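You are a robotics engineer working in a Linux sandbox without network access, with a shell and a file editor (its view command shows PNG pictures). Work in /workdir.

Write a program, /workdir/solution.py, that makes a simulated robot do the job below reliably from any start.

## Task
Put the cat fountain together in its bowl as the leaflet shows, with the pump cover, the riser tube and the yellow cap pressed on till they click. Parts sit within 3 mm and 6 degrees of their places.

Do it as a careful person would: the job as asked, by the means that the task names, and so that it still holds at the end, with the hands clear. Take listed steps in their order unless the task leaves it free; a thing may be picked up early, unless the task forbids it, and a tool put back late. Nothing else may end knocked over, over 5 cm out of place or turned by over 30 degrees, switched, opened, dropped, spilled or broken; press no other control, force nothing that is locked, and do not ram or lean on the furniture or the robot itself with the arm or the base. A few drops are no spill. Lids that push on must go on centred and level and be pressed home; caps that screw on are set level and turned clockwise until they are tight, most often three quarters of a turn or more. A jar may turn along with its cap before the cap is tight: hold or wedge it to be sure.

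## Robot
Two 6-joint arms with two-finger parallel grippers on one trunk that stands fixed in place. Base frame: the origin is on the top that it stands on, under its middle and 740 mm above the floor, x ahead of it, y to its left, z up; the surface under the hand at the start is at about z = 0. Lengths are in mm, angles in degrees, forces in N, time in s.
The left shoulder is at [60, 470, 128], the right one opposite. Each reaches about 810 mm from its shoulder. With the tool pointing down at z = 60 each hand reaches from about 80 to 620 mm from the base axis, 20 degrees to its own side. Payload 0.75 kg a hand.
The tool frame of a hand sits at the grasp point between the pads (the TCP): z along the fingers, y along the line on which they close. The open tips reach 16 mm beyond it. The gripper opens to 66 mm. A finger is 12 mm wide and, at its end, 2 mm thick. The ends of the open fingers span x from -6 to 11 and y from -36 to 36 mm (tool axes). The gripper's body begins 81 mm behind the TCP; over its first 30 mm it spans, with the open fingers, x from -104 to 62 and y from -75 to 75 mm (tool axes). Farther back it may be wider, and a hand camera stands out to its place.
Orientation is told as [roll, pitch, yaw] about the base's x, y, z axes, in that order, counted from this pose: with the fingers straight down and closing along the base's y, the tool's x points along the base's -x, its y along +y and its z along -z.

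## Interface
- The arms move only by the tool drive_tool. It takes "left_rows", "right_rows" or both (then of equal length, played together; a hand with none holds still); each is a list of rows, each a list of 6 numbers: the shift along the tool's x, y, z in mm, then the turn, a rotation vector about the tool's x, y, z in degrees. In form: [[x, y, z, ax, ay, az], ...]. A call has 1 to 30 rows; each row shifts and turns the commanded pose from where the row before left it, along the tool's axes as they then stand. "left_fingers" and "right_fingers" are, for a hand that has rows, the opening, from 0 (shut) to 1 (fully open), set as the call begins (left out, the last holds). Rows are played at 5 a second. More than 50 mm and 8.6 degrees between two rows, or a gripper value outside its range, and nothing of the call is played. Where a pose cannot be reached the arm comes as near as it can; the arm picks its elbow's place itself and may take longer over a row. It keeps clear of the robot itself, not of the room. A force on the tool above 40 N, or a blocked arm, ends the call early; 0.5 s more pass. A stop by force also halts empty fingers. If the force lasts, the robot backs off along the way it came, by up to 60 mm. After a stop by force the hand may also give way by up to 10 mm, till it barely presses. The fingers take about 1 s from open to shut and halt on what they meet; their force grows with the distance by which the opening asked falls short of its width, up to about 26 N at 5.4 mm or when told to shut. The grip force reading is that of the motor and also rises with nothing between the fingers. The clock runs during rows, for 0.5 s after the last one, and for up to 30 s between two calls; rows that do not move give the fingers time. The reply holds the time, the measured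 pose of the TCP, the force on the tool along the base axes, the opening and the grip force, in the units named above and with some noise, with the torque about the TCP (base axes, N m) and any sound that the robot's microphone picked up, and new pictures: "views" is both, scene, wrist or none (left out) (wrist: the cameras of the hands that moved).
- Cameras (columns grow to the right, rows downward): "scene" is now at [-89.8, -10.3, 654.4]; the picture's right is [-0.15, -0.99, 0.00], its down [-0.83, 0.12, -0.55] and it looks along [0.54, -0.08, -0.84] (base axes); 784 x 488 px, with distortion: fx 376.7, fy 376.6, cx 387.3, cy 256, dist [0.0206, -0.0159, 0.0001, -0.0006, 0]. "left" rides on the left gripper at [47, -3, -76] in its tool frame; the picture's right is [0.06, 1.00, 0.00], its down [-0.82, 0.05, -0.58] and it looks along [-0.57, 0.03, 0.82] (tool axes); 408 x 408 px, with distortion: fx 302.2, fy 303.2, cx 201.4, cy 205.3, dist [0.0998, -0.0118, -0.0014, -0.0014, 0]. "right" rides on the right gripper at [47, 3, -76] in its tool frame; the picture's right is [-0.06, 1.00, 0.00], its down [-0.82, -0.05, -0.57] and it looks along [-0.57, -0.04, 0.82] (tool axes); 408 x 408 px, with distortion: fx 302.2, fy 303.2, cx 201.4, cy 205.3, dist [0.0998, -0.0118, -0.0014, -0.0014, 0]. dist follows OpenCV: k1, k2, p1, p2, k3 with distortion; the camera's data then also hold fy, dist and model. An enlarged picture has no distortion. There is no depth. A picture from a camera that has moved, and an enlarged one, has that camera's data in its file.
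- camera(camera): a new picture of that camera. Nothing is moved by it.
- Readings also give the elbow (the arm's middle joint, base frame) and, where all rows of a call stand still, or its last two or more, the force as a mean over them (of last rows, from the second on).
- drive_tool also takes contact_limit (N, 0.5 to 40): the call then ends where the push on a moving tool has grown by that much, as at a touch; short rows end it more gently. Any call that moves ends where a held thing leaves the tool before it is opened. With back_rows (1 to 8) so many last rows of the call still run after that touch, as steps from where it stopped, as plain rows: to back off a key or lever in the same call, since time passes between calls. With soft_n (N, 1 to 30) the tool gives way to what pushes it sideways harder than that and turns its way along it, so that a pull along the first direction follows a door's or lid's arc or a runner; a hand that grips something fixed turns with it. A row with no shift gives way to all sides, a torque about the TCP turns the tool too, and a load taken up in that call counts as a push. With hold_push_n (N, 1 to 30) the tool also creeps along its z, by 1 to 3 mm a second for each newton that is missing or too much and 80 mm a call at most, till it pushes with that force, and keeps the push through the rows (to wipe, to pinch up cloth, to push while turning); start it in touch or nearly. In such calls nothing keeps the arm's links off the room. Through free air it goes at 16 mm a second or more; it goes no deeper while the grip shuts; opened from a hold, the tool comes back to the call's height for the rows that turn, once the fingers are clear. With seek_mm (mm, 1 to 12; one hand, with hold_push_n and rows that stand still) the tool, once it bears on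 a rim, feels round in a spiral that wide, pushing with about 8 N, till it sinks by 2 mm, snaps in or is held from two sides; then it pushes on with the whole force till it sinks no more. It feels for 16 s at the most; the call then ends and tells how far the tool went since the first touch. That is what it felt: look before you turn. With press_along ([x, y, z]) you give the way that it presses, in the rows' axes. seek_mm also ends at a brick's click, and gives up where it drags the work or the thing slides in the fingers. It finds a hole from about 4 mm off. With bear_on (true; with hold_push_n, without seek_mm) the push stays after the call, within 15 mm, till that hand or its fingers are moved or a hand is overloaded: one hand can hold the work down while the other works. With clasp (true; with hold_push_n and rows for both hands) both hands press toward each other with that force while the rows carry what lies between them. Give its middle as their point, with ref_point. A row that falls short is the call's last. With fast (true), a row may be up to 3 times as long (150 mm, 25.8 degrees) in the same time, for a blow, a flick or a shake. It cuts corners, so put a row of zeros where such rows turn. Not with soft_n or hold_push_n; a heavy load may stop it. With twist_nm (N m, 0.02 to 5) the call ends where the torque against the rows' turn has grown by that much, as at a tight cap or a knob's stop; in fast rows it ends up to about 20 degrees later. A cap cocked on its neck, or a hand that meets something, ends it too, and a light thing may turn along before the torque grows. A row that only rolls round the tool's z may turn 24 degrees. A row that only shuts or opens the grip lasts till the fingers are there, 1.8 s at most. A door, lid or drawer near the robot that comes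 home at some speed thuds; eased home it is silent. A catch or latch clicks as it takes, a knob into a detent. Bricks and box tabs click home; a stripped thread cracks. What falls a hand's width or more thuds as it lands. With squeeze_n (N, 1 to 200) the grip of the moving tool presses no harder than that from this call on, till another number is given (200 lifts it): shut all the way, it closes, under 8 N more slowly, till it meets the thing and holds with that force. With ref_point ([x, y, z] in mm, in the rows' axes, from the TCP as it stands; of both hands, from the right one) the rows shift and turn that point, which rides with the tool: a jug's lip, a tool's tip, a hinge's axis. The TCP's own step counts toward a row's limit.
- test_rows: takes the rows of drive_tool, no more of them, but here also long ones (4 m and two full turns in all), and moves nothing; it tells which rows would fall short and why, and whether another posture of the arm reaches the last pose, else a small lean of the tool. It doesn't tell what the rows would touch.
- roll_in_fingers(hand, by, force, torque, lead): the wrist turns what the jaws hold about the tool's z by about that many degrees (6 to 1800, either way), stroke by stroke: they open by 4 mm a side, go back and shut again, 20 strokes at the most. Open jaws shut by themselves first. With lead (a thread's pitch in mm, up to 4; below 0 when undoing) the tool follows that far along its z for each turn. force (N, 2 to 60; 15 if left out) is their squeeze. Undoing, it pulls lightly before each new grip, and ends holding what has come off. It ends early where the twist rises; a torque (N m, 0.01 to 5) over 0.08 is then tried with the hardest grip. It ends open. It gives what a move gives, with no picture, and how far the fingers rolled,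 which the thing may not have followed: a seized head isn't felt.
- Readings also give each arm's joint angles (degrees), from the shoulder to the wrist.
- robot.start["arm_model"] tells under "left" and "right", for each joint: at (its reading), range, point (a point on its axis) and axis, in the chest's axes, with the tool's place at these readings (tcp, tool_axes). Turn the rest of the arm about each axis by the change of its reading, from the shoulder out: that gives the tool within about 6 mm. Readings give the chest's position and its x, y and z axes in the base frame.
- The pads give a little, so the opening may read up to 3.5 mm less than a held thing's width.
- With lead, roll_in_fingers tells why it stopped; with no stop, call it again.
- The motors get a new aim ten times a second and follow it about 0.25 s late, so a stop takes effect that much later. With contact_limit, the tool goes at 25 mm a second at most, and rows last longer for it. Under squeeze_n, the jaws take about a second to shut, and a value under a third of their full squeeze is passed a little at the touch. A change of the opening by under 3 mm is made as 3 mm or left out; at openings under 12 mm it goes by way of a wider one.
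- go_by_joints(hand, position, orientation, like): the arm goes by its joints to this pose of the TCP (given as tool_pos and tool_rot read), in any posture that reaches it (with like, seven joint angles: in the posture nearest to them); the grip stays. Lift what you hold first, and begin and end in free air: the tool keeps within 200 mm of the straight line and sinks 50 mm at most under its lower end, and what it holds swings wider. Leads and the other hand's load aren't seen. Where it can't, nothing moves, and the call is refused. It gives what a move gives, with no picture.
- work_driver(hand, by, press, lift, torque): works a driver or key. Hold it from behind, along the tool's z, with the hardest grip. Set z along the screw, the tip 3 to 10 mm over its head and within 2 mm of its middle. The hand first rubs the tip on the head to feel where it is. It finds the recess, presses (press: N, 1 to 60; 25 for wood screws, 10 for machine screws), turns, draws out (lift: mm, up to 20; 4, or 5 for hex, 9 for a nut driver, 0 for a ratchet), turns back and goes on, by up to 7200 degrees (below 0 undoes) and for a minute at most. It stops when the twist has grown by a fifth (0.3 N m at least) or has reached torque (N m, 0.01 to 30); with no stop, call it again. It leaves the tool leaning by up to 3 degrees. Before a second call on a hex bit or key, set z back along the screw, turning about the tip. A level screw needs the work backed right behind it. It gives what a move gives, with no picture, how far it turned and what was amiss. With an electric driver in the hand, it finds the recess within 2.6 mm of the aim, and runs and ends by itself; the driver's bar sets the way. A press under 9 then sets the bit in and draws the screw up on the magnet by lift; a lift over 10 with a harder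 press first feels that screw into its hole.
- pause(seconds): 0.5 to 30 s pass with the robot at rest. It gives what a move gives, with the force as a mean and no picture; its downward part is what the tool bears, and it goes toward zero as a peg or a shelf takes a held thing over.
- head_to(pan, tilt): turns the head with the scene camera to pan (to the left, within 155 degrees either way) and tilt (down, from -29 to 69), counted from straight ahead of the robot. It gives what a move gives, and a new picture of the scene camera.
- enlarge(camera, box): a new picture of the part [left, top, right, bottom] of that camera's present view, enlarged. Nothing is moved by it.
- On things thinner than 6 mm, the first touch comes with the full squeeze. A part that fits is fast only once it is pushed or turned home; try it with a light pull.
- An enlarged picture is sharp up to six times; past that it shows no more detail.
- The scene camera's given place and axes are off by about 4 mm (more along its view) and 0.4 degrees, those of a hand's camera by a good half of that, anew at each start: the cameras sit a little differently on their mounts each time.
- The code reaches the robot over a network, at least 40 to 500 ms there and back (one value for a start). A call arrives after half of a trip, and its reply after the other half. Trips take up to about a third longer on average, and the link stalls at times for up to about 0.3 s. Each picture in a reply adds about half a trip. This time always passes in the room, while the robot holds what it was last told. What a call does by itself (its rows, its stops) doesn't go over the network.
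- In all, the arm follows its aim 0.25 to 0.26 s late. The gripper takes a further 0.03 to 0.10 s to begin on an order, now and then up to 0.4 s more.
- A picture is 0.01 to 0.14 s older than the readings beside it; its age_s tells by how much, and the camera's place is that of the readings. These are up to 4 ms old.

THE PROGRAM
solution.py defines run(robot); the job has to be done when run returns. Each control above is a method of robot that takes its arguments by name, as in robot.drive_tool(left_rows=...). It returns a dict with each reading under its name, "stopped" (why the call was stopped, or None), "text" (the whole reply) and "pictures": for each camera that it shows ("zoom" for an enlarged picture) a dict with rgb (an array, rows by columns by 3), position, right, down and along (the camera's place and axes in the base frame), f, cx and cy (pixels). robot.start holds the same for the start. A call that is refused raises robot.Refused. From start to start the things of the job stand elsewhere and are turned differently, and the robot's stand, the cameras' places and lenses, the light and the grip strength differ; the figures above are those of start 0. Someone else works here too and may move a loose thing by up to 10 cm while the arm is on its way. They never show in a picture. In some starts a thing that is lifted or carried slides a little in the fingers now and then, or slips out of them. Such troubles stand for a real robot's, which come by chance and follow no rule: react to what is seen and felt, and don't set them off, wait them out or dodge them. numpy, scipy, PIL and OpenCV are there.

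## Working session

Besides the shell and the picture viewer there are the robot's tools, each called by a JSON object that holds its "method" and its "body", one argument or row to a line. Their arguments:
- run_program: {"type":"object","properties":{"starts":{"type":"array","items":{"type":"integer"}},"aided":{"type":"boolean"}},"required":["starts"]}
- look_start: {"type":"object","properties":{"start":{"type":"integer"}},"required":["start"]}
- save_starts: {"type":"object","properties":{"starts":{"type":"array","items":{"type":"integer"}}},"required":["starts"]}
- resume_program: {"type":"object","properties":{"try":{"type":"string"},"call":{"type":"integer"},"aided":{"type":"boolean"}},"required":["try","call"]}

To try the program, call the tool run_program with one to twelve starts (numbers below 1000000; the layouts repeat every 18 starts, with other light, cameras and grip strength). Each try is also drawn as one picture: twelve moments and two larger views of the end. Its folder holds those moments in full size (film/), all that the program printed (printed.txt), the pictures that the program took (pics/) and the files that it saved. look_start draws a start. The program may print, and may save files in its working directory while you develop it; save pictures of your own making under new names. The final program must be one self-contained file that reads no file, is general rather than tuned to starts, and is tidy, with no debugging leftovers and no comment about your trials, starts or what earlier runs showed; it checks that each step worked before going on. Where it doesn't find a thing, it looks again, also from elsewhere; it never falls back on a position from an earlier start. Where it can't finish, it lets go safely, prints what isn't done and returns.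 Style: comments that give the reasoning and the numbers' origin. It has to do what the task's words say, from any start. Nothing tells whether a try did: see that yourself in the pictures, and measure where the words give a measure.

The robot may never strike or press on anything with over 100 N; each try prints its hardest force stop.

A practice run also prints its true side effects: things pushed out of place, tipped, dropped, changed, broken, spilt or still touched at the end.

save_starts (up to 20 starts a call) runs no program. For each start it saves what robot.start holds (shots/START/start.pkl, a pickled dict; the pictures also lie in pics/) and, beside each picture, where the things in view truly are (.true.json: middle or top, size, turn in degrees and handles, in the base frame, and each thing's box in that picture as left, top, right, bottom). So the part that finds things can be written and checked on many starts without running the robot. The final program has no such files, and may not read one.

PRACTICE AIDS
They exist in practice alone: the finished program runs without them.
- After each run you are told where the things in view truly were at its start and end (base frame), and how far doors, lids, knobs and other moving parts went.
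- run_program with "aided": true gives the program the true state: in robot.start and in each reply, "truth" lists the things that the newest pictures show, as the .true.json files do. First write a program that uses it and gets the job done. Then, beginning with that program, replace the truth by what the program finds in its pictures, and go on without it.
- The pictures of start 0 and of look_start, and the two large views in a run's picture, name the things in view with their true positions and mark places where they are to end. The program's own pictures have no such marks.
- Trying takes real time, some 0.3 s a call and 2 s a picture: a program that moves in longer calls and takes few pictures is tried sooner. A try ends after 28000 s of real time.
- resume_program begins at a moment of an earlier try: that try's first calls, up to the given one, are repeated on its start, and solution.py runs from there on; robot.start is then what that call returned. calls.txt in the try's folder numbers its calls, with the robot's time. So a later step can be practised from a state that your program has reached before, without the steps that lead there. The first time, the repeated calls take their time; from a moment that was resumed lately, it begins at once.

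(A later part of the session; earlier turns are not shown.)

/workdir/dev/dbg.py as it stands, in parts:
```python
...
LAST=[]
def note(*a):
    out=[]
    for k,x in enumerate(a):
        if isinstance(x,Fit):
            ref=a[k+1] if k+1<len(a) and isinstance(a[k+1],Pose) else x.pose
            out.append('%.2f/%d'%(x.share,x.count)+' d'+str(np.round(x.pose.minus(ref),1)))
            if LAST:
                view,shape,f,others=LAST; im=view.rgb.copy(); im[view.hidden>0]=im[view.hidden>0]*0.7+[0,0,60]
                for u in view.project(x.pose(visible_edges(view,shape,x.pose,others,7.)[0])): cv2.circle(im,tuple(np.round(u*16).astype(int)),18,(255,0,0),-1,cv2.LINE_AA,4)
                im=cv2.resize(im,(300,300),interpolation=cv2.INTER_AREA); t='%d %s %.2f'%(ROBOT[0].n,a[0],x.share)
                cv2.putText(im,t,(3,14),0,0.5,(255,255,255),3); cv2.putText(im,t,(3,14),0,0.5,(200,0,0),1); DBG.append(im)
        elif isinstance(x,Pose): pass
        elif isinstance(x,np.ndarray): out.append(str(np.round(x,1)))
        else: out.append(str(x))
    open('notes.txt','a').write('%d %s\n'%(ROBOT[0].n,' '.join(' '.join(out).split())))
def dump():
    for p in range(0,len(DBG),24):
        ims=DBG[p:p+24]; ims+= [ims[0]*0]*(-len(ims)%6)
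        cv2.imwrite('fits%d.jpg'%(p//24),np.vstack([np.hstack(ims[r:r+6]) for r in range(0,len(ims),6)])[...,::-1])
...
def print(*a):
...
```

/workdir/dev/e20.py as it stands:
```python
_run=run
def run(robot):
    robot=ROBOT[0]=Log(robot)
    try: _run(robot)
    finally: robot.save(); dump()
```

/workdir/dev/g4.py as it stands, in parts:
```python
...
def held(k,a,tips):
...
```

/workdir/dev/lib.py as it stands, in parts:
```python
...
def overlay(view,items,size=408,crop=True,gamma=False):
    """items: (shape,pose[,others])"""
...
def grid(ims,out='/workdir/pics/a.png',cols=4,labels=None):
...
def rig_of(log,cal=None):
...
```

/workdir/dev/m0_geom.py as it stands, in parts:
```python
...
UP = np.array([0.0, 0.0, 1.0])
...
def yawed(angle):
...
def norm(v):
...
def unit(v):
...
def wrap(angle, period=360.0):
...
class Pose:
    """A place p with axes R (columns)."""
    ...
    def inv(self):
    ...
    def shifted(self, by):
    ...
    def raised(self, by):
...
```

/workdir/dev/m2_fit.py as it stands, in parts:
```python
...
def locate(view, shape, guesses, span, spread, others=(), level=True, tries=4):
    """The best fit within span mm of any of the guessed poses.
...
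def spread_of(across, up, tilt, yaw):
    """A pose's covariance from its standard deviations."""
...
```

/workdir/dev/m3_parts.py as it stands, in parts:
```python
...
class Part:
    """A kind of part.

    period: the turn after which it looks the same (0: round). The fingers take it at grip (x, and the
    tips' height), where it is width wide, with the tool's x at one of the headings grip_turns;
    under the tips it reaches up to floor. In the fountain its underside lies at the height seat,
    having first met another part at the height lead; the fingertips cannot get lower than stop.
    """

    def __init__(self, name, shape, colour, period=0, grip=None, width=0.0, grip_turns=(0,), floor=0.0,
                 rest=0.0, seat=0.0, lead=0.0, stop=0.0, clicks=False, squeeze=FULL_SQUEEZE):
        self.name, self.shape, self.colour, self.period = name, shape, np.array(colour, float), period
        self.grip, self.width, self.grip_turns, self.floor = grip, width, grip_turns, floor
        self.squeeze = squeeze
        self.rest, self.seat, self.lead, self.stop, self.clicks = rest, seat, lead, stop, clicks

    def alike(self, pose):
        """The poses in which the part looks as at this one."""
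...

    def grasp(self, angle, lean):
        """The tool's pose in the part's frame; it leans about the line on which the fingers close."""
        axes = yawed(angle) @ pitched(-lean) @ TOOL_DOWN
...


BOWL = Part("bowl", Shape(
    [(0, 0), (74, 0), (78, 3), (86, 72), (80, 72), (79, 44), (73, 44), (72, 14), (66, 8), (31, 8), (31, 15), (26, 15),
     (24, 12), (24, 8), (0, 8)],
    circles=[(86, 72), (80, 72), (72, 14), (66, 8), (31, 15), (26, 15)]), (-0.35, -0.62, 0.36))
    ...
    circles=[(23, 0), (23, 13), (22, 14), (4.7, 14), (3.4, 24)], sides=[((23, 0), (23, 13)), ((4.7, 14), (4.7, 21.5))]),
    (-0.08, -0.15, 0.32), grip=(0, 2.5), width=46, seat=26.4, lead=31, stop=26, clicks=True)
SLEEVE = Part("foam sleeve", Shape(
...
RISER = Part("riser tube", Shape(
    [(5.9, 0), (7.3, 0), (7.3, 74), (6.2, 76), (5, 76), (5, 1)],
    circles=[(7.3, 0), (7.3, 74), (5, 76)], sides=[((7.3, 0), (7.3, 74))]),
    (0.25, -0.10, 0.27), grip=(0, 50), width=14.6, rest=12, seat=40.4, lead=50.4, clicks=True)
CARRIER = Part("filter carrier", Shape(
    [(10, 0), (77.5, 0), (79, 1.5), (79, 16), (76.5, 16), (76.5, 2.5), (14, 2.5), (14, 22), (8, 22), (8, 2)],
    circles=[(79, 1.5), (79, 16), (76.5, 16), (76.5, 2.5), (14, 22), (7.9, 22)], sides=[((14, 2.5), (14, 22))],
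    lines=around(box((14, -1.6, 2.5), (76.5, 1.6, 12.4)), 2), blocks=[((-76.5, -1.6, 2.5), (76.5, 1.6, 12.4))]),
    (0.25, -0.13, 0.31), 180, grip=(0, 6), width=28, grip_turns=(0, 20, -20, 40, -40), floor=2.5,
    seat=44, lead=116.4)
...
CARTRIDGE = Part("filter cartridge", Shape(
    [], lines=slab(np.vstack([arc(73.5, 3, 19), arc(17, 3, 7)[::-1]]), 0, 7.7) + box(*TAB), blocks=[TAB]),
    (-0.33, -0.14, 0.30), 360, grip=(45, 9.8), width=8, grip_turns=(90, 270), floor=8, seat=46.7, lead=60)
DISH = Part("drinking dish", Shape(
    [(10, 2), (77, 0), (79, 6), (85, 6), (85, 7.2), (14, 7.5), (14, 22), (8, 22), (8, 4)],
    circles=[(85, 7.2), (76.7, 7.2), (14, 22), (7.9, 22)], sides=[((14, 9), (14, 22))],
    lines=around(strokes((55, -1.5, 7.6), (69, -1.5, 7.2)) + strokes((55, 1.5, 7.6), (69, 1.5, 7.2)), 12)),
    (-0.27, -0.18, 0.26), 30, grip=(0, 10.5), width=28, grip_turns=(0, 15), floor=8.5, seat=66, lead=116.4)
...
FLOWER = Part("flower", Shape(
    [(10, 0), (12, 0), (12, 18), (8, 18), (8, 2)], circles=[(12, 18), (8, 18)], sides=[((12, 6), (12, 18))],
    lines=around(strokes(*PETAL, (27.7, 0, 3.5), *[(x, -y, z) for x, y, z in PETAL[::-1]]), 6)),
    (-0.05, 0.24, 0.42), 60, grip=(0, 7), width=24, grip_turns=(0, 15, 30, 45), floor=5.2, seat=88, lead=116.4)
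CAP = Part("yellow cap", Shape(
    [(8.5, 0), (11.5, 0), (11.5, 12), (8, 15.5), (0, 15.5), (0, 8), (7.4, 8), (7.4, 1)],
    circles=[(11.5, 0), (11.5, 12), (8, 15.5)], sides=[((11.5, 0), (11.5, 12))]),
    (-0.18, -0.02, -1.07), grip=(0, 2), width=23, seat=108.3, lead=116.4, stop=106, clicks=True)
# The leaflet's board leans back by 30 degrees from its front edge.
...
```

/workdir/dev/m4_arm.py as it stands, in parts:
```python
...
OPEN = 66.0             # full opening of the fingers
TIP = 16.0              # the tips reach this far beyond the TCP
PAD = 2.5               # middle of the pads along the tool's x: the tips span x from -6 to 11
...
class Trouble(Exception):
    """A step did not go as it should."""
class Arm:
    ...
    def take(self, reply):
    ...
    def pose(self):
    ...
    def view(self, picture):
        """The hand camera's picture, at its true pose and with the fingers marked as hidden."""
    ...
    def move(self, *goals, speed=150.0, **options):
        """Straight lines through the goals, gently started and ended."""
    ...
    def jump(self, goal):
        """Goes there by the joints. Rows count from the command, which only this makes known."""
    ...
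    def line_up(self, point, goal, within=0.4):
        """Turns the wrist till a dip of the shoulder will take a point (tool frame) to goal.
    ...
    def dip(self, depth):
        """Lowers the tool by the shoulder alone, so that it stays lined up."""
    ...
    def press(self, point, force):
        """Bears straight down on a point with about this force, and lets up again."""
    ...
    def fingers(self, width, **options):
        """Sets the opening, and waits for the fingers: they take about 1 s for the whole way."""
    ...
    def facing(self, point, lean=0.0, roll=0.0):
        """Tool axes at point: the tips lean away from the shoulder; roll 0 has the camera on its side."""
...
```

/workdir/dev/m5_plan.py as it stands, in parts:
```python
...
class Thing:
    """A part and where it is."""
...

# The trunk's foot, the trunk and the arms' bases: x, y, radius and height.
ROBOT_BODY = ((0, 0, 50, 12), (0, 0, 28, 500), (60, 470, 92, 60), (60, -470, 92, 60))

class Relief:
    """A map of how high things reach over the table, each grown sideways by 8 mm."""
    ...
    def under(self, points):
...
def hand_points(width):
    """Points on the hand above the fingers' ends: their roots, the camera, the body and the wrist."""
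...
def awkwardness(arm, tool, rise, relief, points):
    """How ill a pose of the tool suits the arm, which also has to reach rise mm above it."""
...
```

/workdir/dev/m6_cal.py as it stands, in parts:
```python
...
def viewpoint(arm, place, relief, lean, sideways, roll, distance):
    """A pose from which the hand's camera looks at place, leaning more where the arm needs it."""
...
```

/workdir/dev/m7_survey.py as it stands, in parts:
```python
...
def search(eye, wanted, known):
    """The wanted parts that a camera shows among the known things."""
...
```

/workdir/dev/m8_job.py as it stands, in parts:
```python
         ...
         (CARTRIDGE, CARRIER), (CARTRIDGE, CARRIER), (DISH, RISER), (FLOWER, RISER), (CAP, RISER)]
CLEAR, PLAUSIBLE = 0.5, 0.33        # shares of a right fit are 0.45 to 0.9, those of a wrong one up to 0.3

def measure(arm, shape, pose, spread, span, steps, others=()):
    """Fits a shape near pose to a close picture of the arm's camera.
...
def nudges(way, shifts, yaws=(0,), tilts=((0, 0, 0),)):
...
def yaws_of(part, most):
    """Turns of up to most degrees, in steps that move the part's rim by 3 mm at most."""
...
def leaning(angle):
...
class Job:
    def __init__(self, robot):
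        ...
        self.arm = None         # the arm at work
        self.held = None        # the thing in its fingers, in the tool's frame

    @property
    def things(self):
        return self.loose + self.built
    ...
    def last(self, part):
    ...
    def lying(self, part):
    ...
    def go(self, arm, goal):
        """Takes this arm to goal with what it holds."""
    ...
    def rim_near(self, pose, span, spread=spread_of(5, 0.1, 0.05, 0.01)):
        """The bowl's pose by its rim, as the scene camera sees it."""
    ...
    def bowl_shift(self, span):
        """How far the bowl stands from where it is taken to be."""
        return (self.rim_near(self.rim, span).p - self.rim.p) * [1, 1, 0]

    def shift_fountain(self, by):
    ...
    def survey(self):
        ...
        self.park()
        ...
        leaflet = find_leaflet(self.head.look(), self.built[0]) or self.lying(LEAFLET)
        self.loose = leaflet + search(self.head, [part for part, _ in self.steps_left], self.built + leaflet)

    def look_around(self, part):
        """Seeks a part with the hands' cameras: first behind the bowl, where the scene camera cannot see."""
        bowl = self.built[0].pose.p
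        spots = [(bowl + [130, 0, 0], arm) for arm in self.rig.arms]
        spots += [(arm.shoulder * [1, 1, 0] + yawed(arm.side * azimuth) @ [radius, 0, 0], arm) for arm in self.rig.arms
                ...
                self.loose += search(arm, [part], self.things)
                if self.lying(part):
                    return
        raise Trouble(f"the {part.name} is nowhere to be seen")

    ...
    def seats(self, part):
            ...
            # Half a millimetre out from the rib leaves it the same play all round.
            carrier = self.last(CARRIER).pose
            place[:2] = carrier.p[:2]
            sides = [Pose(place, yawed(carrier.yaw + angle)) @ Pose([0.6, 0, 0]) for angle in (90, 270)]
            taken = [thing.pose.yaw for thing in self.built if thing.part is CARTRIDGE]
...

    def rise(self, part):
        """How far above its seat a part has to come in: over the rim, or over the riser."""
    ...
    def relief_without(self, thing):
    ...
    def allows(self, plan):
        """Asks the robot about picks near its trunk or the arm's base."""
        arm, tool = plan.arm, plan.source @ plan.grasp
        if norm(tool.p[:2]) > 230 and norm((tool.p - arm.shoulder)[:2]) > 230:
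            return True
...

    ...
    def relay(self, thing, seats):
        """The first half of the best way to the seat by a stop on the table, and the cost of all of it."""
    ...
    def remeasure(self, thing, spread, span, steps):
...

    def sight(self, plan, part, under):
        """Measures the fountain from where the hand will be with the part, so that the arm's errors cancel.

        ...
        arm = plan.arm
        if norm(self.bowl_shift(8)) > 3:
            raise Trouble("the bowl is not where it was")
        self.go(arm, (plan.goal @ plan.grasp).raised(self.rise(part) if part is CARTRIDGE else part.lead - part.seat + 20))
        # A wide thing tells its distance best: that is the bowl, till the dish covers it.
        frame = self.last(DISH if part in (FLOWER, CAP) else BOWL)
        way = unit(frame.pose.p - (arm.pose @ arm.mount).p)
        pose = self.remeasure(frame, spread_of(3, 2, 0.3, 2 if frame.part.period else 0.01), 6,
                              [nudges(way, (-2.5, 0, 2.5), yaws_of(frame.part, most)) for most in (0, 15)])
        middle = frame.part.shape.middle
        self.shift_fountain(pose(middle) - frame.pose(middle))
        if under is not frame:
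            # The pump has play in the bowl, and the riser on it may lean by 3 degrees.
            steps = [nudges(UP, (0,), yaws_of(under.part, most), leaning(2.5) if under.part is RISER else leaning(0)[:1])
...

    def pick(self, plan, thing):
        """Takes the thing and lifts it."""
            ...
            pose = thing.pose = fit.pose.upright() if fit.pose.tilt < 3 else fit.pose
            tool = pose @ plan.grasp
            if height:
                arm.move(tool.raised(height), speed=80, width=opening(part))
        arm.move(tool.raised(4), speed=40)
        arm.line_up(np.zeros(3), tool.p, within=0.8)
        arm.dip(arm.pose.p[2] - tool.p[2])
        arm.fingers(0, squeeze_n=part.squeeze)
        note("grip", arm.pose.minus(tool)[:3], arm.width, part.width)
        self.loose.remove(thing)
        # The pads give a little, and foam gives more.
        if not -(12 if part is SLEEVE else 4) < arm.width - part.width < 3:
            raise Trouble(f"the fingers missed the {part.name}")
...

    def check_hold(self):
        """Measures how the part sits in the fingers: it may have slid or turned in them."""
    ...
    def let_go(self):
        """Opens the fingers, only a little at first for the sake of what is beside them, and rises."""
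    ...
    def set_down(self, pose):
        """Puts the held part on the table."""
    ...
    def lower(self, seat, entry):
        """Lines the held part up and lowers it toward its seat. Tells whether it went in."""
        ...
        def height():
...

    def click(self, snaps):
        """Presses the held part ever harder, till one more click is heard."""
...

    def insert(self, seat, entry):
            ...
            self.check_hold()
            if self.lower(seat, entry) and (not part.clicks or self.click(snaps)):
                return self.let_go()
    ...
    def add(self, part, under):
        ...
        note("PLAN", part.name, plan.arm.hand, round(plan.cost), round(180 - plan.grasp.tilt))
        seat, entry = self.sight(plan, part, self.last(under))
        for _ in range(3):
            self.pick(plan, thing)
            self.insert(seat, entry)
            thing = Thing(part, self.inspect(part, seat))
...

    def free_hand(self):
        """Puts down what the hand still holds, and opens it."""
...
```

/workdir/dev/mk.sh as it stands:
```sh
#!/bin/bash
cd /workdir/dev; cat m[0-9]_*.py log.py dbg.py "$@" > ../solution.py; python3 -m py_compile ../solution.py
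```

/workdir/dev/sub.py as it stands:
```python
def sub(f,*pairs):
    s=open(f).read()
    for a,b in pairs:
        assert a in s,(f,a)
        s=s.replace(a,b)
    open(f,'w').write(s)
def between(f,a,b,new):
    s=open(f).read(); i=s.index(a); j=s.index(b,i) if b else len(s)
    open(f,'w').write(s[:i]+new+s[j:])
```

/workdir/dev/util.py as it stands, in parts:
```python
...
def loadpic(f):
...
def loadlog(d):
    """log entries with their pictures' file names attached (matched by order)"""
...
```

```bash
cd /workdir/dev; cat > r1.py <<'E'
from lib import *
log=loadlog('027_start43'); rig=rig_of(log,[([0.6,0,0.3,-1,-0.7,-1.6],[0]*6),([0,0.2,0.3,-0.7,0.3,-0.6],[0]*6)])
ims=[]
def getview(k,hand):
    arm=[a for a in rig.arms if a.hand==hand][0]
    j=k
    while 'left_tool_pos' not in log[j][2]: j-=1
    arm.take(dict(log[j][2],pictures={}))
    return arm.view(loadpic(log[k][2]['pictures']['zoom']['file']))
for k,hand in ((388,'left'),(417,'left'),(422,'left'),(448,'left'),(477,'left'),(380,'right')):
    v=getview(k,hand); c=np.array([259.2,6.7,0])
    f=locate(v,CARRIER.shape,[Pose(c+UP*(44+dz),yawed(a)) for a in range(0,180,2) for dz in (-3,0,3)],8,spread_of(3,3,1,2),[(BOWL.shape,Pose(c)),(RISER.shape,Pose(c+UP*40.4))],level=False,tries=10)
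    b=locate(v,BOWL.shape,[Pose(c+UP*dz) for dz in (-3,0,3)],8,spread_of(3,3,1,.01),[(CARRIER.shape,f.pose),(RISER.shape,Pose(c+UP*40.4))],level=False,tries=10)
    g=locate(v,CARTRIDGE.shape,[f.pose@Pose([0,0,2.7+dz],yawed(a+s)) for a in (90,270) for s in (-2,0,2) for dz in (-2,0,2)],6,spread_of(3,2,1,2),[(BOWL.shape,b.pose),(CARRIER.shape,f.pose)],level=False,tries=10)
    print(k,'carrier',round(f.share,2),f.pose.p,round(f.pose.yaw,1),round(f.pose.tilt,1),'bowl',round(b.share,2),b.pose.p,'cart',round(g.share,2),g.pose.p,round(g.pose.yaw,1),'rel',(f.pose.inv()@g.pose).p, v.tool.p)
    ims.append(overlay(v,[(CARRIER.shape,f.pose),(CARTRIDGE.shape,g.pose)],crop=False))
grid(ims,cols=3)
E
python3 r1.py
```

```text
388 carrier 0.62 [259.49   8.79  39.91] 89.8 1.2 bowl 0.85 [259.13   6.78  -5.61] cart 0.35 [262.39   6.25  51.87] -1.5 rel [-2.28 -2.88 12.02] [298.14  29.69 157.73]
417 carrier 0.5 [257.9    6.5   39.72] 118.4 1.1 bowl 0.95 [258.98   6.8   -4.98] cart 0.75 [257.43   6.66  41.56] 29.5 rel [0.34 0.37 1.83] [301.23  31.49 107.38]
422 carrier 0.51 [258.05   6.73  39.59] 120.1 1.2 bowl 0.96 [258.95   7.26  -4.87] cart 0.87 [257.56   5.95  42.24] -149.8 rel [-0.45  0.86  2.63] [298.43  27.97 127.68]
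448 carrier 0.47 [258.38   6.48  39.63] 104.0 0.7 bowl 0.95 [259.09   6.73  -4.82] cart 0.29 [255.91   2.3   44.34] -167.2 rel [-3.51  3.39  4.69] [302.11  30.61 106.11]
477 carrier 0.49 [257.83   6.65  39.95] 118.0 1.2 bowl 0.96 [258.95   7.07  -4.83] cart 0.71 [259.4    4.07  46.41] -149.6 rel [-3.07 -0.05  6.44] [301.73  31.09 107.32]
380 carrier 0.53 [258.69   5.69  44.11] 119.9 0.6 bowl 0.88 [258.29   6.07  -0.9 ] cart 0.92 [256.75   7.3   46.57] 30.1 rel [2.35 0.89 2.46] [216.84 -15.21 111.25]
```

```bash
cd /workdir/runs; grep -v confirm 027_start46/notes.txt | awk '$1>490' | cut -c1-150; python3 -c "
import pickle
for r,k in (('027_start43',186),('027_start45',183)):
    L=pickle.load(open(r+'/log.pkl','rb')); print([l for l in L[k][2]['text'].split('\n') if 'reach' in l or 'joint ang' in l or 'tool_pos' in l])
"; grep -h -A1 press 027*/notes.txt | grep -B1 -A1 snap | grep press | awk '{print $3}' | sort | uniq -c; grep -h press 027*/notes.txt | cut -d' ' -f2- | sort -k2,2n | awk '$2>17'
```

```text
492 lined up 0.6 [-0. 1.1 -2.1 0.7 0.3 0.1]
493 down 8.4 [ 0. -0. 8.8 0. 0. -0.1] [-1.7 3.4 -1.1]
494 press 10 [-0.3 -0.2 11.4]
496 press 17 [ 3.7 -8.1 16.5]
498 press 24 [ 5.2 -11.7 24.1]
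500 press 30 [ 7.6 -14.7 28. ]
502 press 35 [ 8.4 -16. 31.6]
506 hold yellow cap 0.92/137 d[-0.8 -0.2 0.2 -0.4 -0.1 0. ]
511 lined up 0.3 [ 0.8 -1.7 -1.5 0.2 -0.1 -0.1]
512 down 8.3 [-0.2 -0.1 7.4 -0. 0.1 -0. ] [ 2.5 -3.8 0.5]
513 press 10 [ 0.1 -1.4 11.4]
515 press 17 [ 3.5 -8.7 17.4]
517 press 24 [ 7.6 -14.6 25.5]
519 press 30 [ 9.1 -17.4 26.7]
521 >>> Trouble: the left arm was stopped: stopped in row 8 (left hand): the force on the tool passed its limit at 41 N (the readings are from after t
528 hold yellow cap 0.91/179 d[ 0.2 -0.4 -0.1 0.5 0.5 -0. ]
535 rim 0.49/166 d[ 0.9 0. -0. 0. 0. 0. ]
536 leaflet 0.86/124 d[0. 0. 0. 0. 0. 0.] [570.3 39.8 -0.2] 2
539 PLAN yellow cap right 10 15
540 rim 0.53/282 d[ 0.2 0.1 0. 0. -0. -0. ]
543 sight drinking dish 0.57/261 d[-0.2 0.4 1.8 -0.1 0.3 -0. ]
544 sight riser tube 0.58/92 d[ 3.2 -1.4 0.6 -0.2 -2.8 0. ]
547 pick yellow cap 0.83/201 d[-1.3 -1.1 0.6 0.1 -0.1 0. ]
549 pick yellow cap 0.75/281 d[ 0.4 0. -0. 0.1 -0.1 0. ]
553 grip [0.4 1.1 0.1] 22.0 23
555 hold yellow cap 0.72/175 d[ 0.1 -0.2 -0.4 0.2 -0.2 0. ]
560 rim 0.48/198 d[ 0.3 0.1 0. 0. -0. -0. ]
563 hold yellow cap 0.75/174 d[-0.3 -0.3 -0.1 -0.1 0.1 0. ]
571 lined up 0.5 [ 1.2 0.8 -3. -0.4 0.2 -0. ]
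572 down -2.0 [ 0.3 -0.1 0.9 0.4 -0.3 -0.1] [0.9 1.1 1.1]
573 press 10 [ 0.9 2.2 13.1]
575 press 17 [ 3.5 5.5 17.1]
577 heard snap
577 press 24 [ 5.1 7.6 21.1]
582 inspect yellow cap 0.85/280 d[ 0.7 0.6 -0.6 0.4 -0.3 -0. ]
583 >>> The fountain is put together.
['left_tool_pos: [20.5, 109.5, 389.9]', 'left_joint angles: [95.9, 11.6, 0.0, 41.7, 0.8, 125.7, 82.1]', 'left hand out of reach, approached as far as the arm can: row 22 (row 22: joint 5 at its end (1 is at the shoulder); short by 9.0 mm and 0.0 degrees)', 'right_tool_pos: [298.8, -468.8, 239.6]', 'right_joint angles: [-0.5, -22.5, 0.0, 110.3, 1.0, 92.6, 1.7]']
['left_tool_pos: [43.4, 108.7, 399.8]', 'left_joint angles: [98.8, 11.5, 0.0, 40.3, -14.0, 125.7, 64.8]', 'left hand out of reach, approached as far as the arm can: row 23 (row 23: joint 5 at its end (1 is at the shoulder); short by 5.0 mm and 0.0 degrees)', 'right_tool_pos: [298.2, -473.4, 237.1]', 'right_joint angles: [1.6, -22.4, 0.0, 110.8, -2.9, 92.4, 1.4]']
     18 10
     22 17
      4 24
press 24 [ 0.3 -0.2 23.7]
press 24 [ 1.3 0.7 23.7]
press 24 [ 1.4 1.7 24.9]
press 24 [ 2.4 -5.8 22.3]
press 24 [ 5.1 7.6 21.1]
press 24 [ 5.2 -11.7 24.1]
press 24 [ 7.6 -14.6 25.5]
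press 30 [ 7.6 -14.7 28. ]
press 30 [ 7.8 -15.3 31.8]
press 30 [ 9.1 -17.4 26.7]
press 35 [ 5.3 -11.6 30. ]
press 35 [ 8.4 -16. 31.6]
```

```bash
cd /workdir/runs; for s in 41 46; do echo == $s; grep -v confirm 027_start$s/notes.txt | grep -B8 -A9 'not seated' | cut -c1-130; done; cat /workdir/dev/tplan.py
```

```text
== 41
82 pick impeller 0.57/191 d[ 0. 0.3 -0.2 0.4 -0.9 -0.1]
86 grip [ 0.2 0.1 -1.4] 19.9 21
88 hold impeller 0.54/172 d[-0.4 -0.4 -0.6 0.5 -0.6 0. ]
93 rim 0.81/136 d[ 0. 0. -0. 0. 0. -0.]
96 hold impeller 0.56/182 d[-1. 0.4 4.5 1.1 -0.5 -0.5]
102 lined up 0.4 [ 1. 0.1 1.5 -0. -0.3 0.1]
103 down 16.3 [ 0.7 -1.6 17.9 -0.3 -0.1 -0.1] [ 1.6 -2. -0.7]
107 inspect impeller 0.67/253 d[ 0.3 0.1 7.4 1.2 -0.7 -7.4]
107 >>> not seated impeller [ 0.34  0.13  7.4   1.2  -0.65 -7.36]
110 pick impeller 0.73/154 d[ 0.4 -0.5 2. 0. -1.3 -0.1]
112 pick impeller 0.66/193 d[ 0. -0.2 -3.9 0. -1.1 0.1]
122 grip [ 0. -1.3 2.9] 19.9 21
124 hold impeller 0.59/165 d[-0.6 0.3 -5.6 1.2 -0.2 0.4]
128 rim 0.82/144 d[ 0. -0. -0. 0. 0. -0.]
131 hold impeller 0.56/193 d[-0.9 0.2 -0.4 -1.4 -0.4 -0.2]
140 lined up 0.6 [-0.6 0.5 -1.8 0.2 0.3 0. ]
141 down 2.2 [0.6 0.3 0.3 0.1 0.1 0.2] [ 3.5 -4.2 1.3]
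145 inspect impeller 0.56/192 d[ 0.2 -0.9 0.7 -0.3 -0.4 0.2]
--
194 pick foam sleeve 0.93/379 d[-1.3 -1.4 0.1 -0. -0. -0. ]
196 pick foam sleeve 0.95/447 d[ 0.4 -0.2 0.1 -0.1 -0. -0. ]
200 grip [ 0.4 0.2 -0.3] 56.3 59
202 hold foam sleeve 0.89/389 d[-0. -0.1 -0. 0.2 -0.2 -0. ]
206 rim 0.87/194 d[ 0.1 -0. -0. 0. 0. 0. ]
209 hold foam sleeve 0.85/387 d[-0.2 0.2 0.2 -0.1 0.1 -0. ]
210 lined up 0.2 [-0.2 0.2 1.1 -0. 0.1 0. ]
214 inspect foam sleeve 0.90/397 d[ 0.1 -0.7 15. -13.5 -1.9 -0.2]
214 >>> not seated foam sleeve [  0.09  -0.74  15.01 -13.48  -1.95  -0.17]
217 pick foam sleeve 0.92/325 d[-0.2 0.1 -0.2 -0.1 0. -0. ]
219 pick foam sleeve 0.92/376 d[ 0.3 -0.2 0.2 0. -0. 0. ]
222 grip [-0.3 -0.8 -0.6] 57.7 59
224 hold foam sleeve 0.82/386 d[ 0.1 -0.5 -5.6 0.4 1.7 -0. ]
228 rim 0.86/194 d[ 0.1 -0. -0. 0. 0. 0. ]
231 hold foam sleeve 0.77/401 d[-0. 0.1 -0.1 -0.1 -0.1 -0. ]
233 lined up 0.3 [ 0.1 -0.3 -0.2 0. 0.1 -0.1]
237 inspect foam sleeve 0.89/372 d[ 0.1 0.6 -0.4 0.1 -0. -0. ]
237 PLAN riser tube right 49 30
== 46
149 pick foam sleeve 0.89/375 d[-0.8 -1.3 -0.4 -0.1 -0. 0. ]
151 pick foam sleeve 0.89/445 d[ 0.4 -0. 0.1 -0.2 -0.1 -0. ]
156 grip [ 0.8 0.3 -1.4] 53.4 59
158 hold foam sleeve 0.86/379 d[-0.2 1.7 -0.5 0.3 -0. -0. ]
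162 rim 0.87/184 d[ 0. -0. 0. 0. 0. 0.]
165 hold foam sleeve 0.80/383 d[ 0.2 0. -0.2 -0. 0.1 -0. ]
175 lined up 0.2 [-0. 0.3 0.8 0.1 0. -0. ]
179 inspect foam sleeve 0.89/397 d[ 0.7 -0.9 14.5 -7.8 -7.6 0. ]
179 >>> not seated foam sleeve [ 0.74 -0.86 14.51 -7.81 -7.63  0.01]
182 pick foam sleeve 0.86/324 d[-0.2 0.2 -0.2 -0. -0. -0. ]
184 pick foam sleeve 0.87/374 d[ 0.4 -0.3 0.2 -0. -0.1 0. ]
189 grip [ 0. -0.1 -0.4] 58.7 59
191 hold foam sleeve 0.87/388 d[ 0.1 0.2 0.1 0.1 0. -0. ]
195 rim 0.87/186 d[ 0. -0. 0. 0. 0. 0.]
198 hold foam sleeve 0.80/387 d[-0.1 0.3 -0.1 -0. -0. -0. ]
211 lined up 1.2 [ 1.2 0.5 2. 0.2 -0.6 0.2]
215 inspect foam sleeve 0.85/367 d[-0.3 -0.9 -0.6 0.1 0. 0. ]
215 PLAN riser tube left 26 20
from lib import *
import lib,time
exec(open('dbg.py').read().split('_print=print')[0]); lib.note=lambda *a:None
log=loadlog('009_start0'); rig=rig_of(log,CAL0); Job.allows=lambda s,p:True
for s in range(18):
    job=Job.__new__(Job); job.rig=rig; T=true_things(truth(s))
    job.built=[t for t in T if t.part is BOWL]; job.loose=[t for t in T if t.part not in (BOWL,HOLDER)]; row=[]; t0=time.time(); job.holder=job.lying(RISER)[0].pose.p
    for part,under in STEPS:
        seats=job.seats(part)
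        plan,t=max([(job.plan(t,part.alike(t.pose),seats,job.rise(part)),t) for t in job.lying(part)],key=lambda o:o[0].cost if o[0] else -1)
        row.append('  ---  ' if plan is None else '%s%2d c%-2d'%(plan.arm.hand[0],round(180-plan.grasp.tilt),plan.cost))
        if plan is None or plan.cost>35:
            c,f=job.relay(t,seats); row[-1]+='(%.0f %s)'%(c,f and f.goal.p[:2])
        job.loose.remove(t); job.built.append(Thing(part,plan.goal if plan else seats[0]))
    print('%2d'%s,' '.join(row),round(time.time()-t0))
```

```bash
cd /workdir/runs; grep -v confirm 027_start46/notes.txt | awk '$1>455 && $1<494' | cut -c1-150; cd ../dev; python3 f.py 027_start46:$(grep -E 'yellow cap [0-9]' ../runs/027_start46/notes.txt | grep -v confirm | awk '$1<530{printf "%s,",$1}' | sed 's/,$//') 027_start41:96,107
```

```text
456 grip [ 0.8 -0.3 0.4] 22.0 23
458 hold yellow cap 0.95/156 d[-0.5 -0.2 -0.2 0.3 0.5 -0. ]
463 rim 0.51/176 d[ 0.1 -0.2 -0. 0. 0. 0. ]
466 hold yellow cap 0.90/159 d[-1. -0.1 -0.2 -0. 0.1 0. ]
469 lined up 0.3 [-0.5 -0.1 -5. 0.6 0.5 0.1]
470 down -2.0 [ 0.9 -1.5 2.9 -0.6 -0.3 -0.1] [ 2.5 -3.6 5.3]
471 press 10 [-0.4 -1.1 13.9]
473 press 17 [ 0.6 -3.8 17.5]
475 press 24 [ 2.4 -5.8 22.3]
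477 press 30 [ 7.8 -15.3 31.8]
479 press 35 [ 5.3 -11.6 30. ]
483 hold yellow cap 0.91/151 d[ 0.7 -5.2 11.4 -4.1 1.8 0. ]
492 lined up 0.6 [-0. 1.1 -2.1 0.7 0.3 0.1]
493 down 8.4 [ 0. -0. 8.8 0. 0. -0.1] [-1.7 3.4 -1.1]
```

View /workdir/pics/a.png

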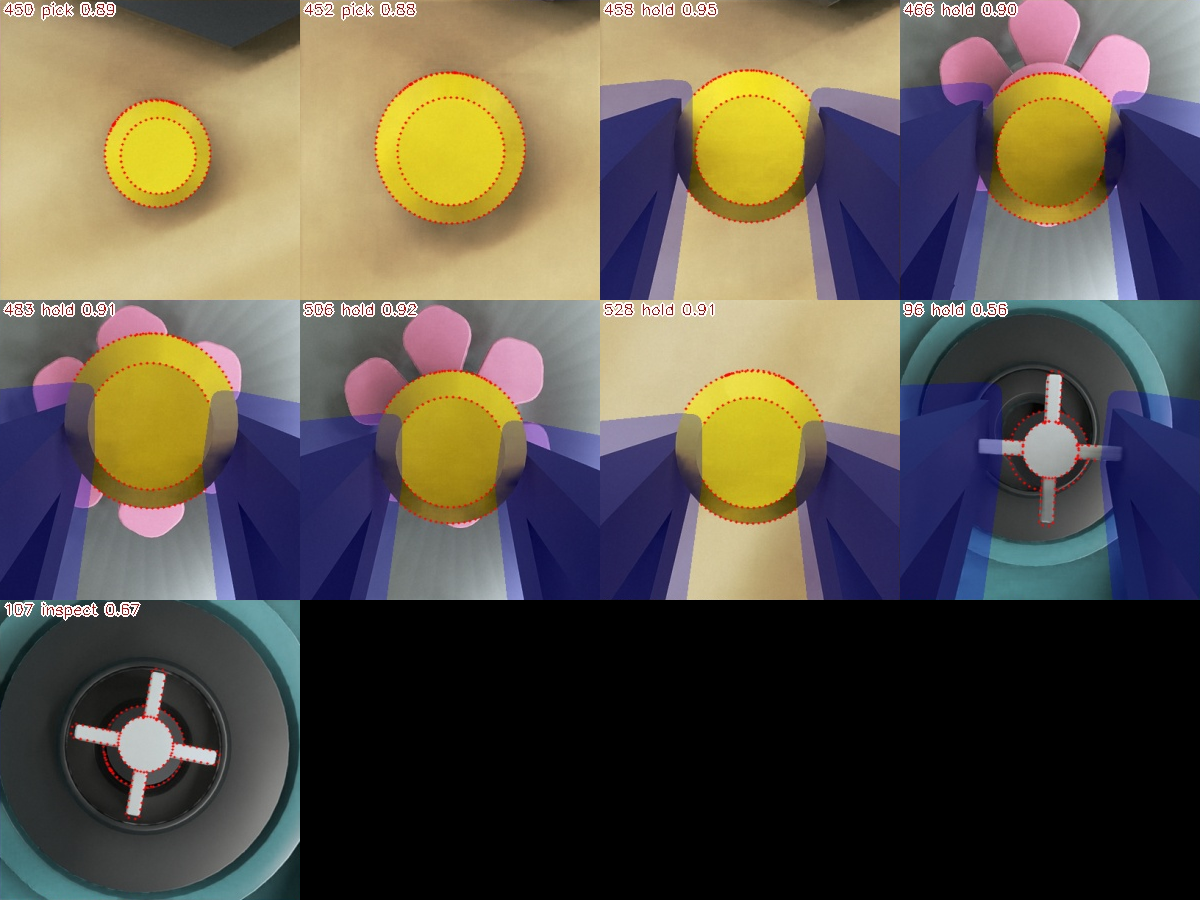

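```bash
cd /workdir/dev; cp -r /workdir/dev /workdir/dev_027; cat > /tmp/p.py <<'E'
from sub import *
sub('m3_parts.py',
("""    having first met another part at the height lead; the fingertips cannot get lower than stop.
""","""    having first met another part at the height lead; the fingertips cannot get lower than stop.
    A part that clicks has push: the fingers' opening for pressing on it, and the height of that face.
"""),
("stop=0.0, clicks=False,","stop=0.0, push=None,"),
("self.stop, self.clicks = rest, seat, lead, stop, clicks","self.stop, self.push = rest, seat, lead, stop, push"),
("stop=26, clicks=True","stop=26, push=(24, 14)"),
("lead=50.4, clicks=True","lead=50.4, push=(9.5, 76)"),
("stop=106, clicks=True","stop=106, push=(0, 15.5)"))
sub('m5_plan.py',("part.clicks","part.push"),
("""# The trunk's foot, the trunk and the arms' bases: x, y, radius and height.
ROBOT_BODY = ((0, 0, 50, 12), (0, 0, 28, 500), (60, 470, 92, 60), (60, -470, 92, 60))""",
"""# The trunk and the arms' bases, each with its foot: x, y, radius and height.
ROBOT_BODY = ((0, 0, 50, 12), (0, 0, 28, 500), (60, 470, 92, 60), (60, 470, 42, 170), (60, -470, 92, 60), (60, -470, 42, 170))"""))
sub('m8_job.py',
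("""        return (self.rim_near(self.rim, span).p - self.rim.p) * [1, 1, 0]
""","""        # A wide picture is too coarse to tell the rim from the carrier's edge, so a close one follows.
        near = self.rim_near(self.rim, span) if span > 10 else self.rim
        return (self.rim_near(near, 10).p - self.rim.p) * [1, 1, 0]
"""),
("self.bowl_shift(8)","self.bowl_shift(10)"),
("""        self.loose = leaflet + search(self.head, [part for part, _ in self.steps_left], self.built + leaflet)
""","""        found = search(self.head, [part for part, _ in self.steps_left], self.built + leaflet)
        # What has not moved keeps its pose, which a hand's camera may have measured more exactly.
        self.loose = leaflet + [next((old for old in self.lying(new.part) if new.part.apart(new.pose, old.pose) < 12), new)
                                for new in found]
"""),
("""        bowl = self.built[0].pose.p
        spots = [(bowl""","""        bowl, count = self.built[0].pose.p, len(self.lying(part))
        spots = [(bowl"""),
("""                if self.lying(part):
                    return
""","""                if len(self.lying(part)) > count:
                    return
"""),
("""            place[:2] = carrier.p[:2]
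""",""),
("""            carrier = self.last(CARRIER).pose
            sides = [Pose(place, yawed(carrier.yaw + angle))""","""            sides = [Pose(place, yawed(self.last(CARRIER).pose.yaw + angle))"""),
("""        self.held = None        # the thing in its fingers, in the tool's frame
""","""        self.held = None        # the thing in its fingers, in the tool's frame
        self.astray = False     # whether a part was taken up, and is neither fitted nor back on the table
        self.snaps = 0          # the clicks heard before this step
"""),
("""        self.loose.remove(thing)
        # The pads""","""        self.loose.remove(thing)
        self.astray = True
        # The pads"""),
("""            tool = pose @ plan.grasp
            if height:
""","""            tool = pose @ plan.grasp
            if height:
                plan.source = pose
                if not self.allows(plan):
                    raise Trouble(f"the {part.name} is too near the robot for this grip")
"""),
("""        arm, tool = plan.arm, plan.source @ plan.grasp
""","""        arm, tool = plan.arm, plan.source @ plan.grasp
"""))
between('m8_job.py',"    def click(self, snaps):","    def free_hand(self):",'''    def click(self, point, forces):
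        """Presses ever harder on a point, till the click is heard."""
        for force in forces:
            if self.rig.snaps == self.snaps:
                self.arm.press(point, force)

    def insert(self, seat, entry):
        """Brings the held part to its seat and lets go."""
        arm, part = self.arm, self.held.part
        self.go(arm, (seat @ self.held.pose.inv()).raised(self.rise(part)))
        if norm(self.bowl_shift(10)) > 3:
            raise Trouble("the bowl is not where it was")
        for _ in range(4):
            arm.move((entry @ self.held.pose.inv()).raised(20), speed=60)
            arm.jump(arm.pose)
            self.check_hold()
            if self.lower(seat, entry):
                self.held = None
                # Pressed any harder than this, a part slides up the fingers.
                self.click(seat.p, GRIP_FORCES if part.push else ())
                return self.let_go()
        raise Trouble(f"the {part.name} does not go in")

    def push(self, thing):
        """Presses a part that sits on its place home, with the fingertips on its top."""
        part, (width, height) = thing.part, thing.part.push
        relief, options = self.relief_without(thing), []
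        for arm in self.rig.arms:
            for lean in range(0, 36, 5):
                for roll in (0, 45, -45, 90, -90):
                    axes = arm.facing(thing.pose.p, lean, roll)
                    # Leaning tips touch with their lower corner.
                    point = np.array([PAD - 6 * np.tanh(20 * axes[2, 0]), 0, TIP])
                    tool = Pose(thing.pose([0, 0, height]), axes) @ Pose(-point)
                    options.append((lean + awkwardness(arm, tool, 40, relief, hand_points(OPEN)), arm, tool, point))
        cost, arm, tool, point = min(options, key=lambda option: option[0])
        if cost == np.inf:
            raise Trouble(f"no hand can press on the {part.name}")
        self.go(arm, tool.raised(40))
        thing.pose = self.inspect(part, thing.pose)
        top = thing.pose([0, 0, height])
        arm.move(tool.shifted(top - tool(point)).raised(part.shape.height - height + 15), speed=60, width=width)
        arm.move(tool.shifted(top - tool(point)).raised(6), speed=30)
        miss = arm.line_up(point, top)
        arm.dip(arm.pose(point)[2] - top[2] + 3)
        note("push", arm.hand, round(cost), round(miss, 1), arm.pose(point) - top, arm.force)
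        self.click(top, (12, 19, 26, 32, 36))
        arm.move(arm.pose.raised(40), speed=50)
        arm.fingers(OPEN)
        thing.pose = self.inspect(part, thing.pose)

    def inspect(self, part, seat):
        """The pose in which the part has come to rest."""
        steps = [nudges(UP, (0,), yaws_of(part, 4 if part is CARTRIDGE else 45)),
                 nudges(UP, (0, 4, 8, 13, -4), yaws_of(part, 6), leaning(10))]
        fit = measure(self.arm, part.shape, seat, spread_of(2, 1.5, 2, 3 if part.period else 0.01), 4, steps, self.built)
        note("inspect", part.name, fit, seat)
        if fit.share < PLAUSIBLE:
            raise Trouble(f"the {part.name} is not to be seen in its place")
        return fit.pose

    def sits(self, thing, above=4.5, tilt=4.5):
        """Whether the thing is in its place. The seats leave under 3 mm of play; the rest is for the camera's errors."""
        seat = min(self.seats(thing.part), key=lambda seat: thing.part.apart(thing.pose, seat))
        off = thing.pose(thing.part.shape.middle) - seat(thing.part.shape.middle)
        return norm(off[:2]) < 5 and -4.5 < off[2] < above and thing.pose.tilt < tilt

    def accept(self, thing):
        """Counts the thing as fitted if it is in its place, and has clicked where it should."""
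        part = thing.part
        if part.push and self.rig.snaps == self.snaps and self.sits(thing, 9, 8):
            self.push(thing)
        if not self.sits(thing) or part.push and self.rig.snaps == self.snaps:
            return False
        self.loose.remove(thing)
        self.built.append(thing)
        self.astray, self.snaps = False, self.rig.snaps
        return True

    def look_inside(self, part):
        """Seeks a part in the fountain."""
        place = self.built[0].pose.p + UP * (part.seat - 30)
        for arm in self.rig.arms:
            pose = viewpoint(arm, place, Relief(self.things), 0, 0, 0, 170)
            if pose is not None:
                self.go(arm, pose)
                self.sight_fountain(part)
                for seat in self.seats(part)[:2 if part is CARTRIDGE else 1]:
                    try:
                        return self.loose.append(Thing(part, self.inspect(part, seat)))
                    except Trouble:
                        continue

    def add(self, part, under):
        """Fetches the part and fits it."""
        needed = sum(step[0] is part for step in self.steps_left)
        if len(self.lying(part)) < needed and self.astray:
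            self.look_inside(part)
        if len(self.lying(part)) < needed:
            self.look_around(part)
        if any(self.accept(thing) for thing in self.lying(part)):
            return
        seats = self.seats(part)
        options = [(self.plan(thing, part.alike(thing.pose), seats, self.rise(part)), thing) for thing in self.lying(part)]
        # Of two cartridges the more awkward one goes first, while it has the choice of sides; but one
        # that lies askew in the fountain goes before all.
        plan, thing = max(options, key=lambda option: (option[1].pose.p[2] > 30, option[0].cost if option[0] else -1))
        if plan is None or plan.cost > 35 and part is not RISER:
            cost, first = self.relay(thing, seats)
            note("RELAY", part.name, plan and round(plan.cost), cost)
            if first and (plan is None or cost + 15 < plan.cost):
                self.pick(first, thing)
                thing = self.set_down(first.goal)
                plan = self.plan(thing, part.alike(thing.pose), seats, self.rise(part))
        if plan is None:
            raise Trouble(f"no hand can bring the {part.name} to its place")
        note("PLAN", part.name, plan.arm.hand, round(plan.cost), round(180 - plan.grasp.tilt))
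        for _ in range(3):
            seat, entry = self.sight(plan, part, self.last(under), thing)
            self.pick(plan, thing)
            self.insert(seat, entry)
            thing = Thing(part, self.inspect(part, seat))
            self.loose.append(thing)
            if self.accept(thing):
                return
            print(f"The {part.name} is not seated; it is put in again.")
            plan.source = thing.pose
        raise Trouble(f"the {part.name} does not stay in its place")

''')
sub('m8_job.py',
("""        for _ in range(3):
            seat, entry = self.sight(plan, part, self.last(under), thing)
""","""        seat, entry = self.sight(plan, part, self.last(under))
        for _ in range(3):
"""),
("""        # A wide thing tells its distance best: that is the bowl, till the dish covers it.
        frame = self.last(DISH if part in (FLOWER, CAP) else BOWL)
        way = unit(frame.pose.p - (arm.pose @ arm.mount).p)
        pose = self.remeasure(frame, spread_of(3, 2, 0.3, 2 if frame.part.period else 0.01), 6,
                              [nudges(way, (-2.5, 0, 2.5), yaws_of(frame.part, most)) for most in (0, 15)])
        middle = frame.part.shape.middle
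        self.shift_fountain(pose(middle) - frame.pose(middle))
        if under is not frame:
""","""        self.sight_fountain(part)
        if under.part is not BOWL:
"""),
("""    def sight(self, plan, part, under):""","""    def sight_fountain(self, part):
        \"\"\"Takes the fountain to be where the hand's camera sees it, before this part goes in.\"\"\"
        # A wide thing tells its distance best: that is the bowl, till the dish covers it.
        frame = self.last(DISH if part in (FLOWER, CAP) else BOWL)
        way = unit(frame.pose.p - (self.arm.pose @ self.arm.mount).p)
        pose = self.remeasure(frame, spread_of(3, 2, 0.3, 2 if frame.part.period else 0.01), 6,
                              [nudges(way, (-2.5, 0, 2.5), yaws_of(frame.part, most)) for most in (0, 15)])
        middle = frame.part.shape.middle
        self.shift_fountain(pose(middle) - frame.pose(middle))

    def sight(self, plan, part, under):"""),
("CLEAR, PLAUSIBLE =","GRIP_FORCES = ()\nCLEAR, PLAUSIBLE ="))
sub('m3_parts.py',("""    def grasp(self, angle, lean):""","""    def apart(self, one, other):
        \"\"\"How far its middle lies apart in these two poses; a turn that shows counts as well.\"\"\"
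        spin = abs(wrap(one.yaw - other.yaw, self.period)) if self.period == 360 else 0
        return norm(one(self.shape.middle) - other(self.shape.middle)) + np.radians(spin) * self.shape.radius

    def grasp(self, angle, lean):"""))
sub('dbg.py',("            if LAST:\n","            if LAST:\n                VIEWS.append((ROBOT[0].n,a[0],a[1] if isinstance(a[1],str) else '',LAST[0].pose.p,LAST[0].pose.R,x.pose.p,x.pose.R,x.share,[(t.part.name,t.pose.p,t.pose.R) for t in JOB[0].built] if JOB else []))\n"),
("LAST=[]","LAST=[]; VIEWS=[]; JOB=[]\n_init=Job.__init__\ndef _i(s,r): _init(s,r); JOB[:]=[s]\nJob.__init__=_i"),
("def dump():\n","def dump():\n    pickle.dump((VIEWS,[(a.offsets,a.mount_error) for a in JOB[0].rig.arms]),open('views.pkl','wb'))\n"))
E
python3 /tmp/p.py && ./mk.sh e20.py && time python3 tplan.py
```

```text
Traceback (most recent call last):
  File "/tmp/p.py", line 1, in <module>
    from sub import *
ModuleNotFoundError: No module named 'sub'
```

```bash
cd /workdir/dev; PYTHONPATH=. python3 /tmp/p.py && ./mk.sh e20.py && time python3 tplan.py
```

```text
 0 r 0 c0  r 0 c1  r 0 c0  r 0 c0  l20 c30 l30 c18 l25 c20 r 5 c12 r 0 c0  r 0 c0  r 0 c0  1
 1 r 0 c1  r 0 c1  r 0 c0  l 5 c5  l10 c5  l10 c8  l10 c13 r 0 c10 r 5 c4  r 5 c3  l10 c6  1
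 2 r 0 c0  r 0 c1  r 0 c0  l 5 c3  l10 c5  l10 c7  l 5 c9  r 0 c3  r 0 c0  r 0 c0  l10 c5  1
 3 r 0 c0  r 0 c2  r 0 c0  l15 c16 l15 c15 l20 c15 l15 c20 r 5 c4  r 0 c0  r 0 c0  r 0 c2  1
 4 r 0 c0  l10 c7  r 0 c0  r 0 c0  l15 c8  l15 c11 l15 c15 r 0 c11 r 0 c0  r 0 c0  l15 c9  1
 5 r 0 c0  l25 c32 r 0 c0  r 0 c0  r25 c38(0 [180. -40.]) r25 c20 r 5 c5    ---  (8 [216.95 -10.1 ]) r 0 c0  r 0 c2  l30 c59(1 [180.  40.]) 7
 6 r 0 c0  l10 c9  r 0 c0  r 0 c0  l15 c8  l15 c10 l15 c13 r 0 c8  r 0 c0  r 0 c0  l15 c14 1
 7 r 0 c0  l15 c17 r 0 c0  l 0 c1  l 0 c0  l 0 c1  r 0 c10 l 5 c5  r 0 c2  r 0 c2  l 0 c0  1
 8 l10 c8  l10 c5  r10 c7  l 5 c6  l10 c7  l10 c9  r 0 c15 l15 c14 r15 c10 r15 c13 l10 c10 1
 9 r 0 c0  l10 c11 r 0 c0  r 5 c7  l15 c9  l15 c12 l10 c13 r 5 c4  r 0 c0  r 0 c6  l15 c10 1
10 r 0 c0  r 0 c0  r 0 c0  r 0 c0  l20 c26 l25 c16 l25 c21 r 5 c5  r 0 c0  r 0 c0  l20 c31 1
11 r 0 c0  r 0 c2  r 0 c0  l20 c27 r10 c8  r30 c18 l25 c30 r 5 c4  r 0 c0  r 0 c0  l25 c44(2 [140. -40.]) 3
12 r 0 c0  r 0 c2  r 0 c0  l20 c24 l20 c32 l30 c17 l25 c24 r 5 c6  r 0 c0  r 0 c0  l25 c42(1 [120. -60.]) 3
13 r 0 c0    ---  (1 [180. -40.]) r 0 c0  r 0 c0  r20 c24 r15 c10 l35 c30 r 0 c3  r 0 c0  r 0 c0  l35 c72(1 [160.  20.]) 5
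14 r 5 c9  l15 c13 r10 c6  r 5 c9  l15 c13 l20 c13 l15 c19 r25 c25 r15 c10 r15 c10 l15 c14 1
15 r 0 c0    ---  (1 [140. -60.]) r 0 c0    ---  (1 [120. -60.]) r 5 c5  r25 c19 r 5 c4    ---  (16 [  81.75 -120.  ]) r 0 c0  r 0 c0  r 0 c2  5
16 r 0 c0  r 0 c6  r 0 c0  r 0 c1  l25 c43(1 [160.   0.]) l30 c22 l30 c29 r 0 c9  r 0 c0  r 0 c0  r 0 c1  3
17 r 0 c0  r 0 c0  r 0 c0  l25 c30 l25 c44(0 [180. -40.]) r30 c21 l30 c27 r 0 c4  r 0 c0  r 0 c0  r10 c9  3
real	0m40.582s
user	0m40.205s
sys	0m0.112s
```

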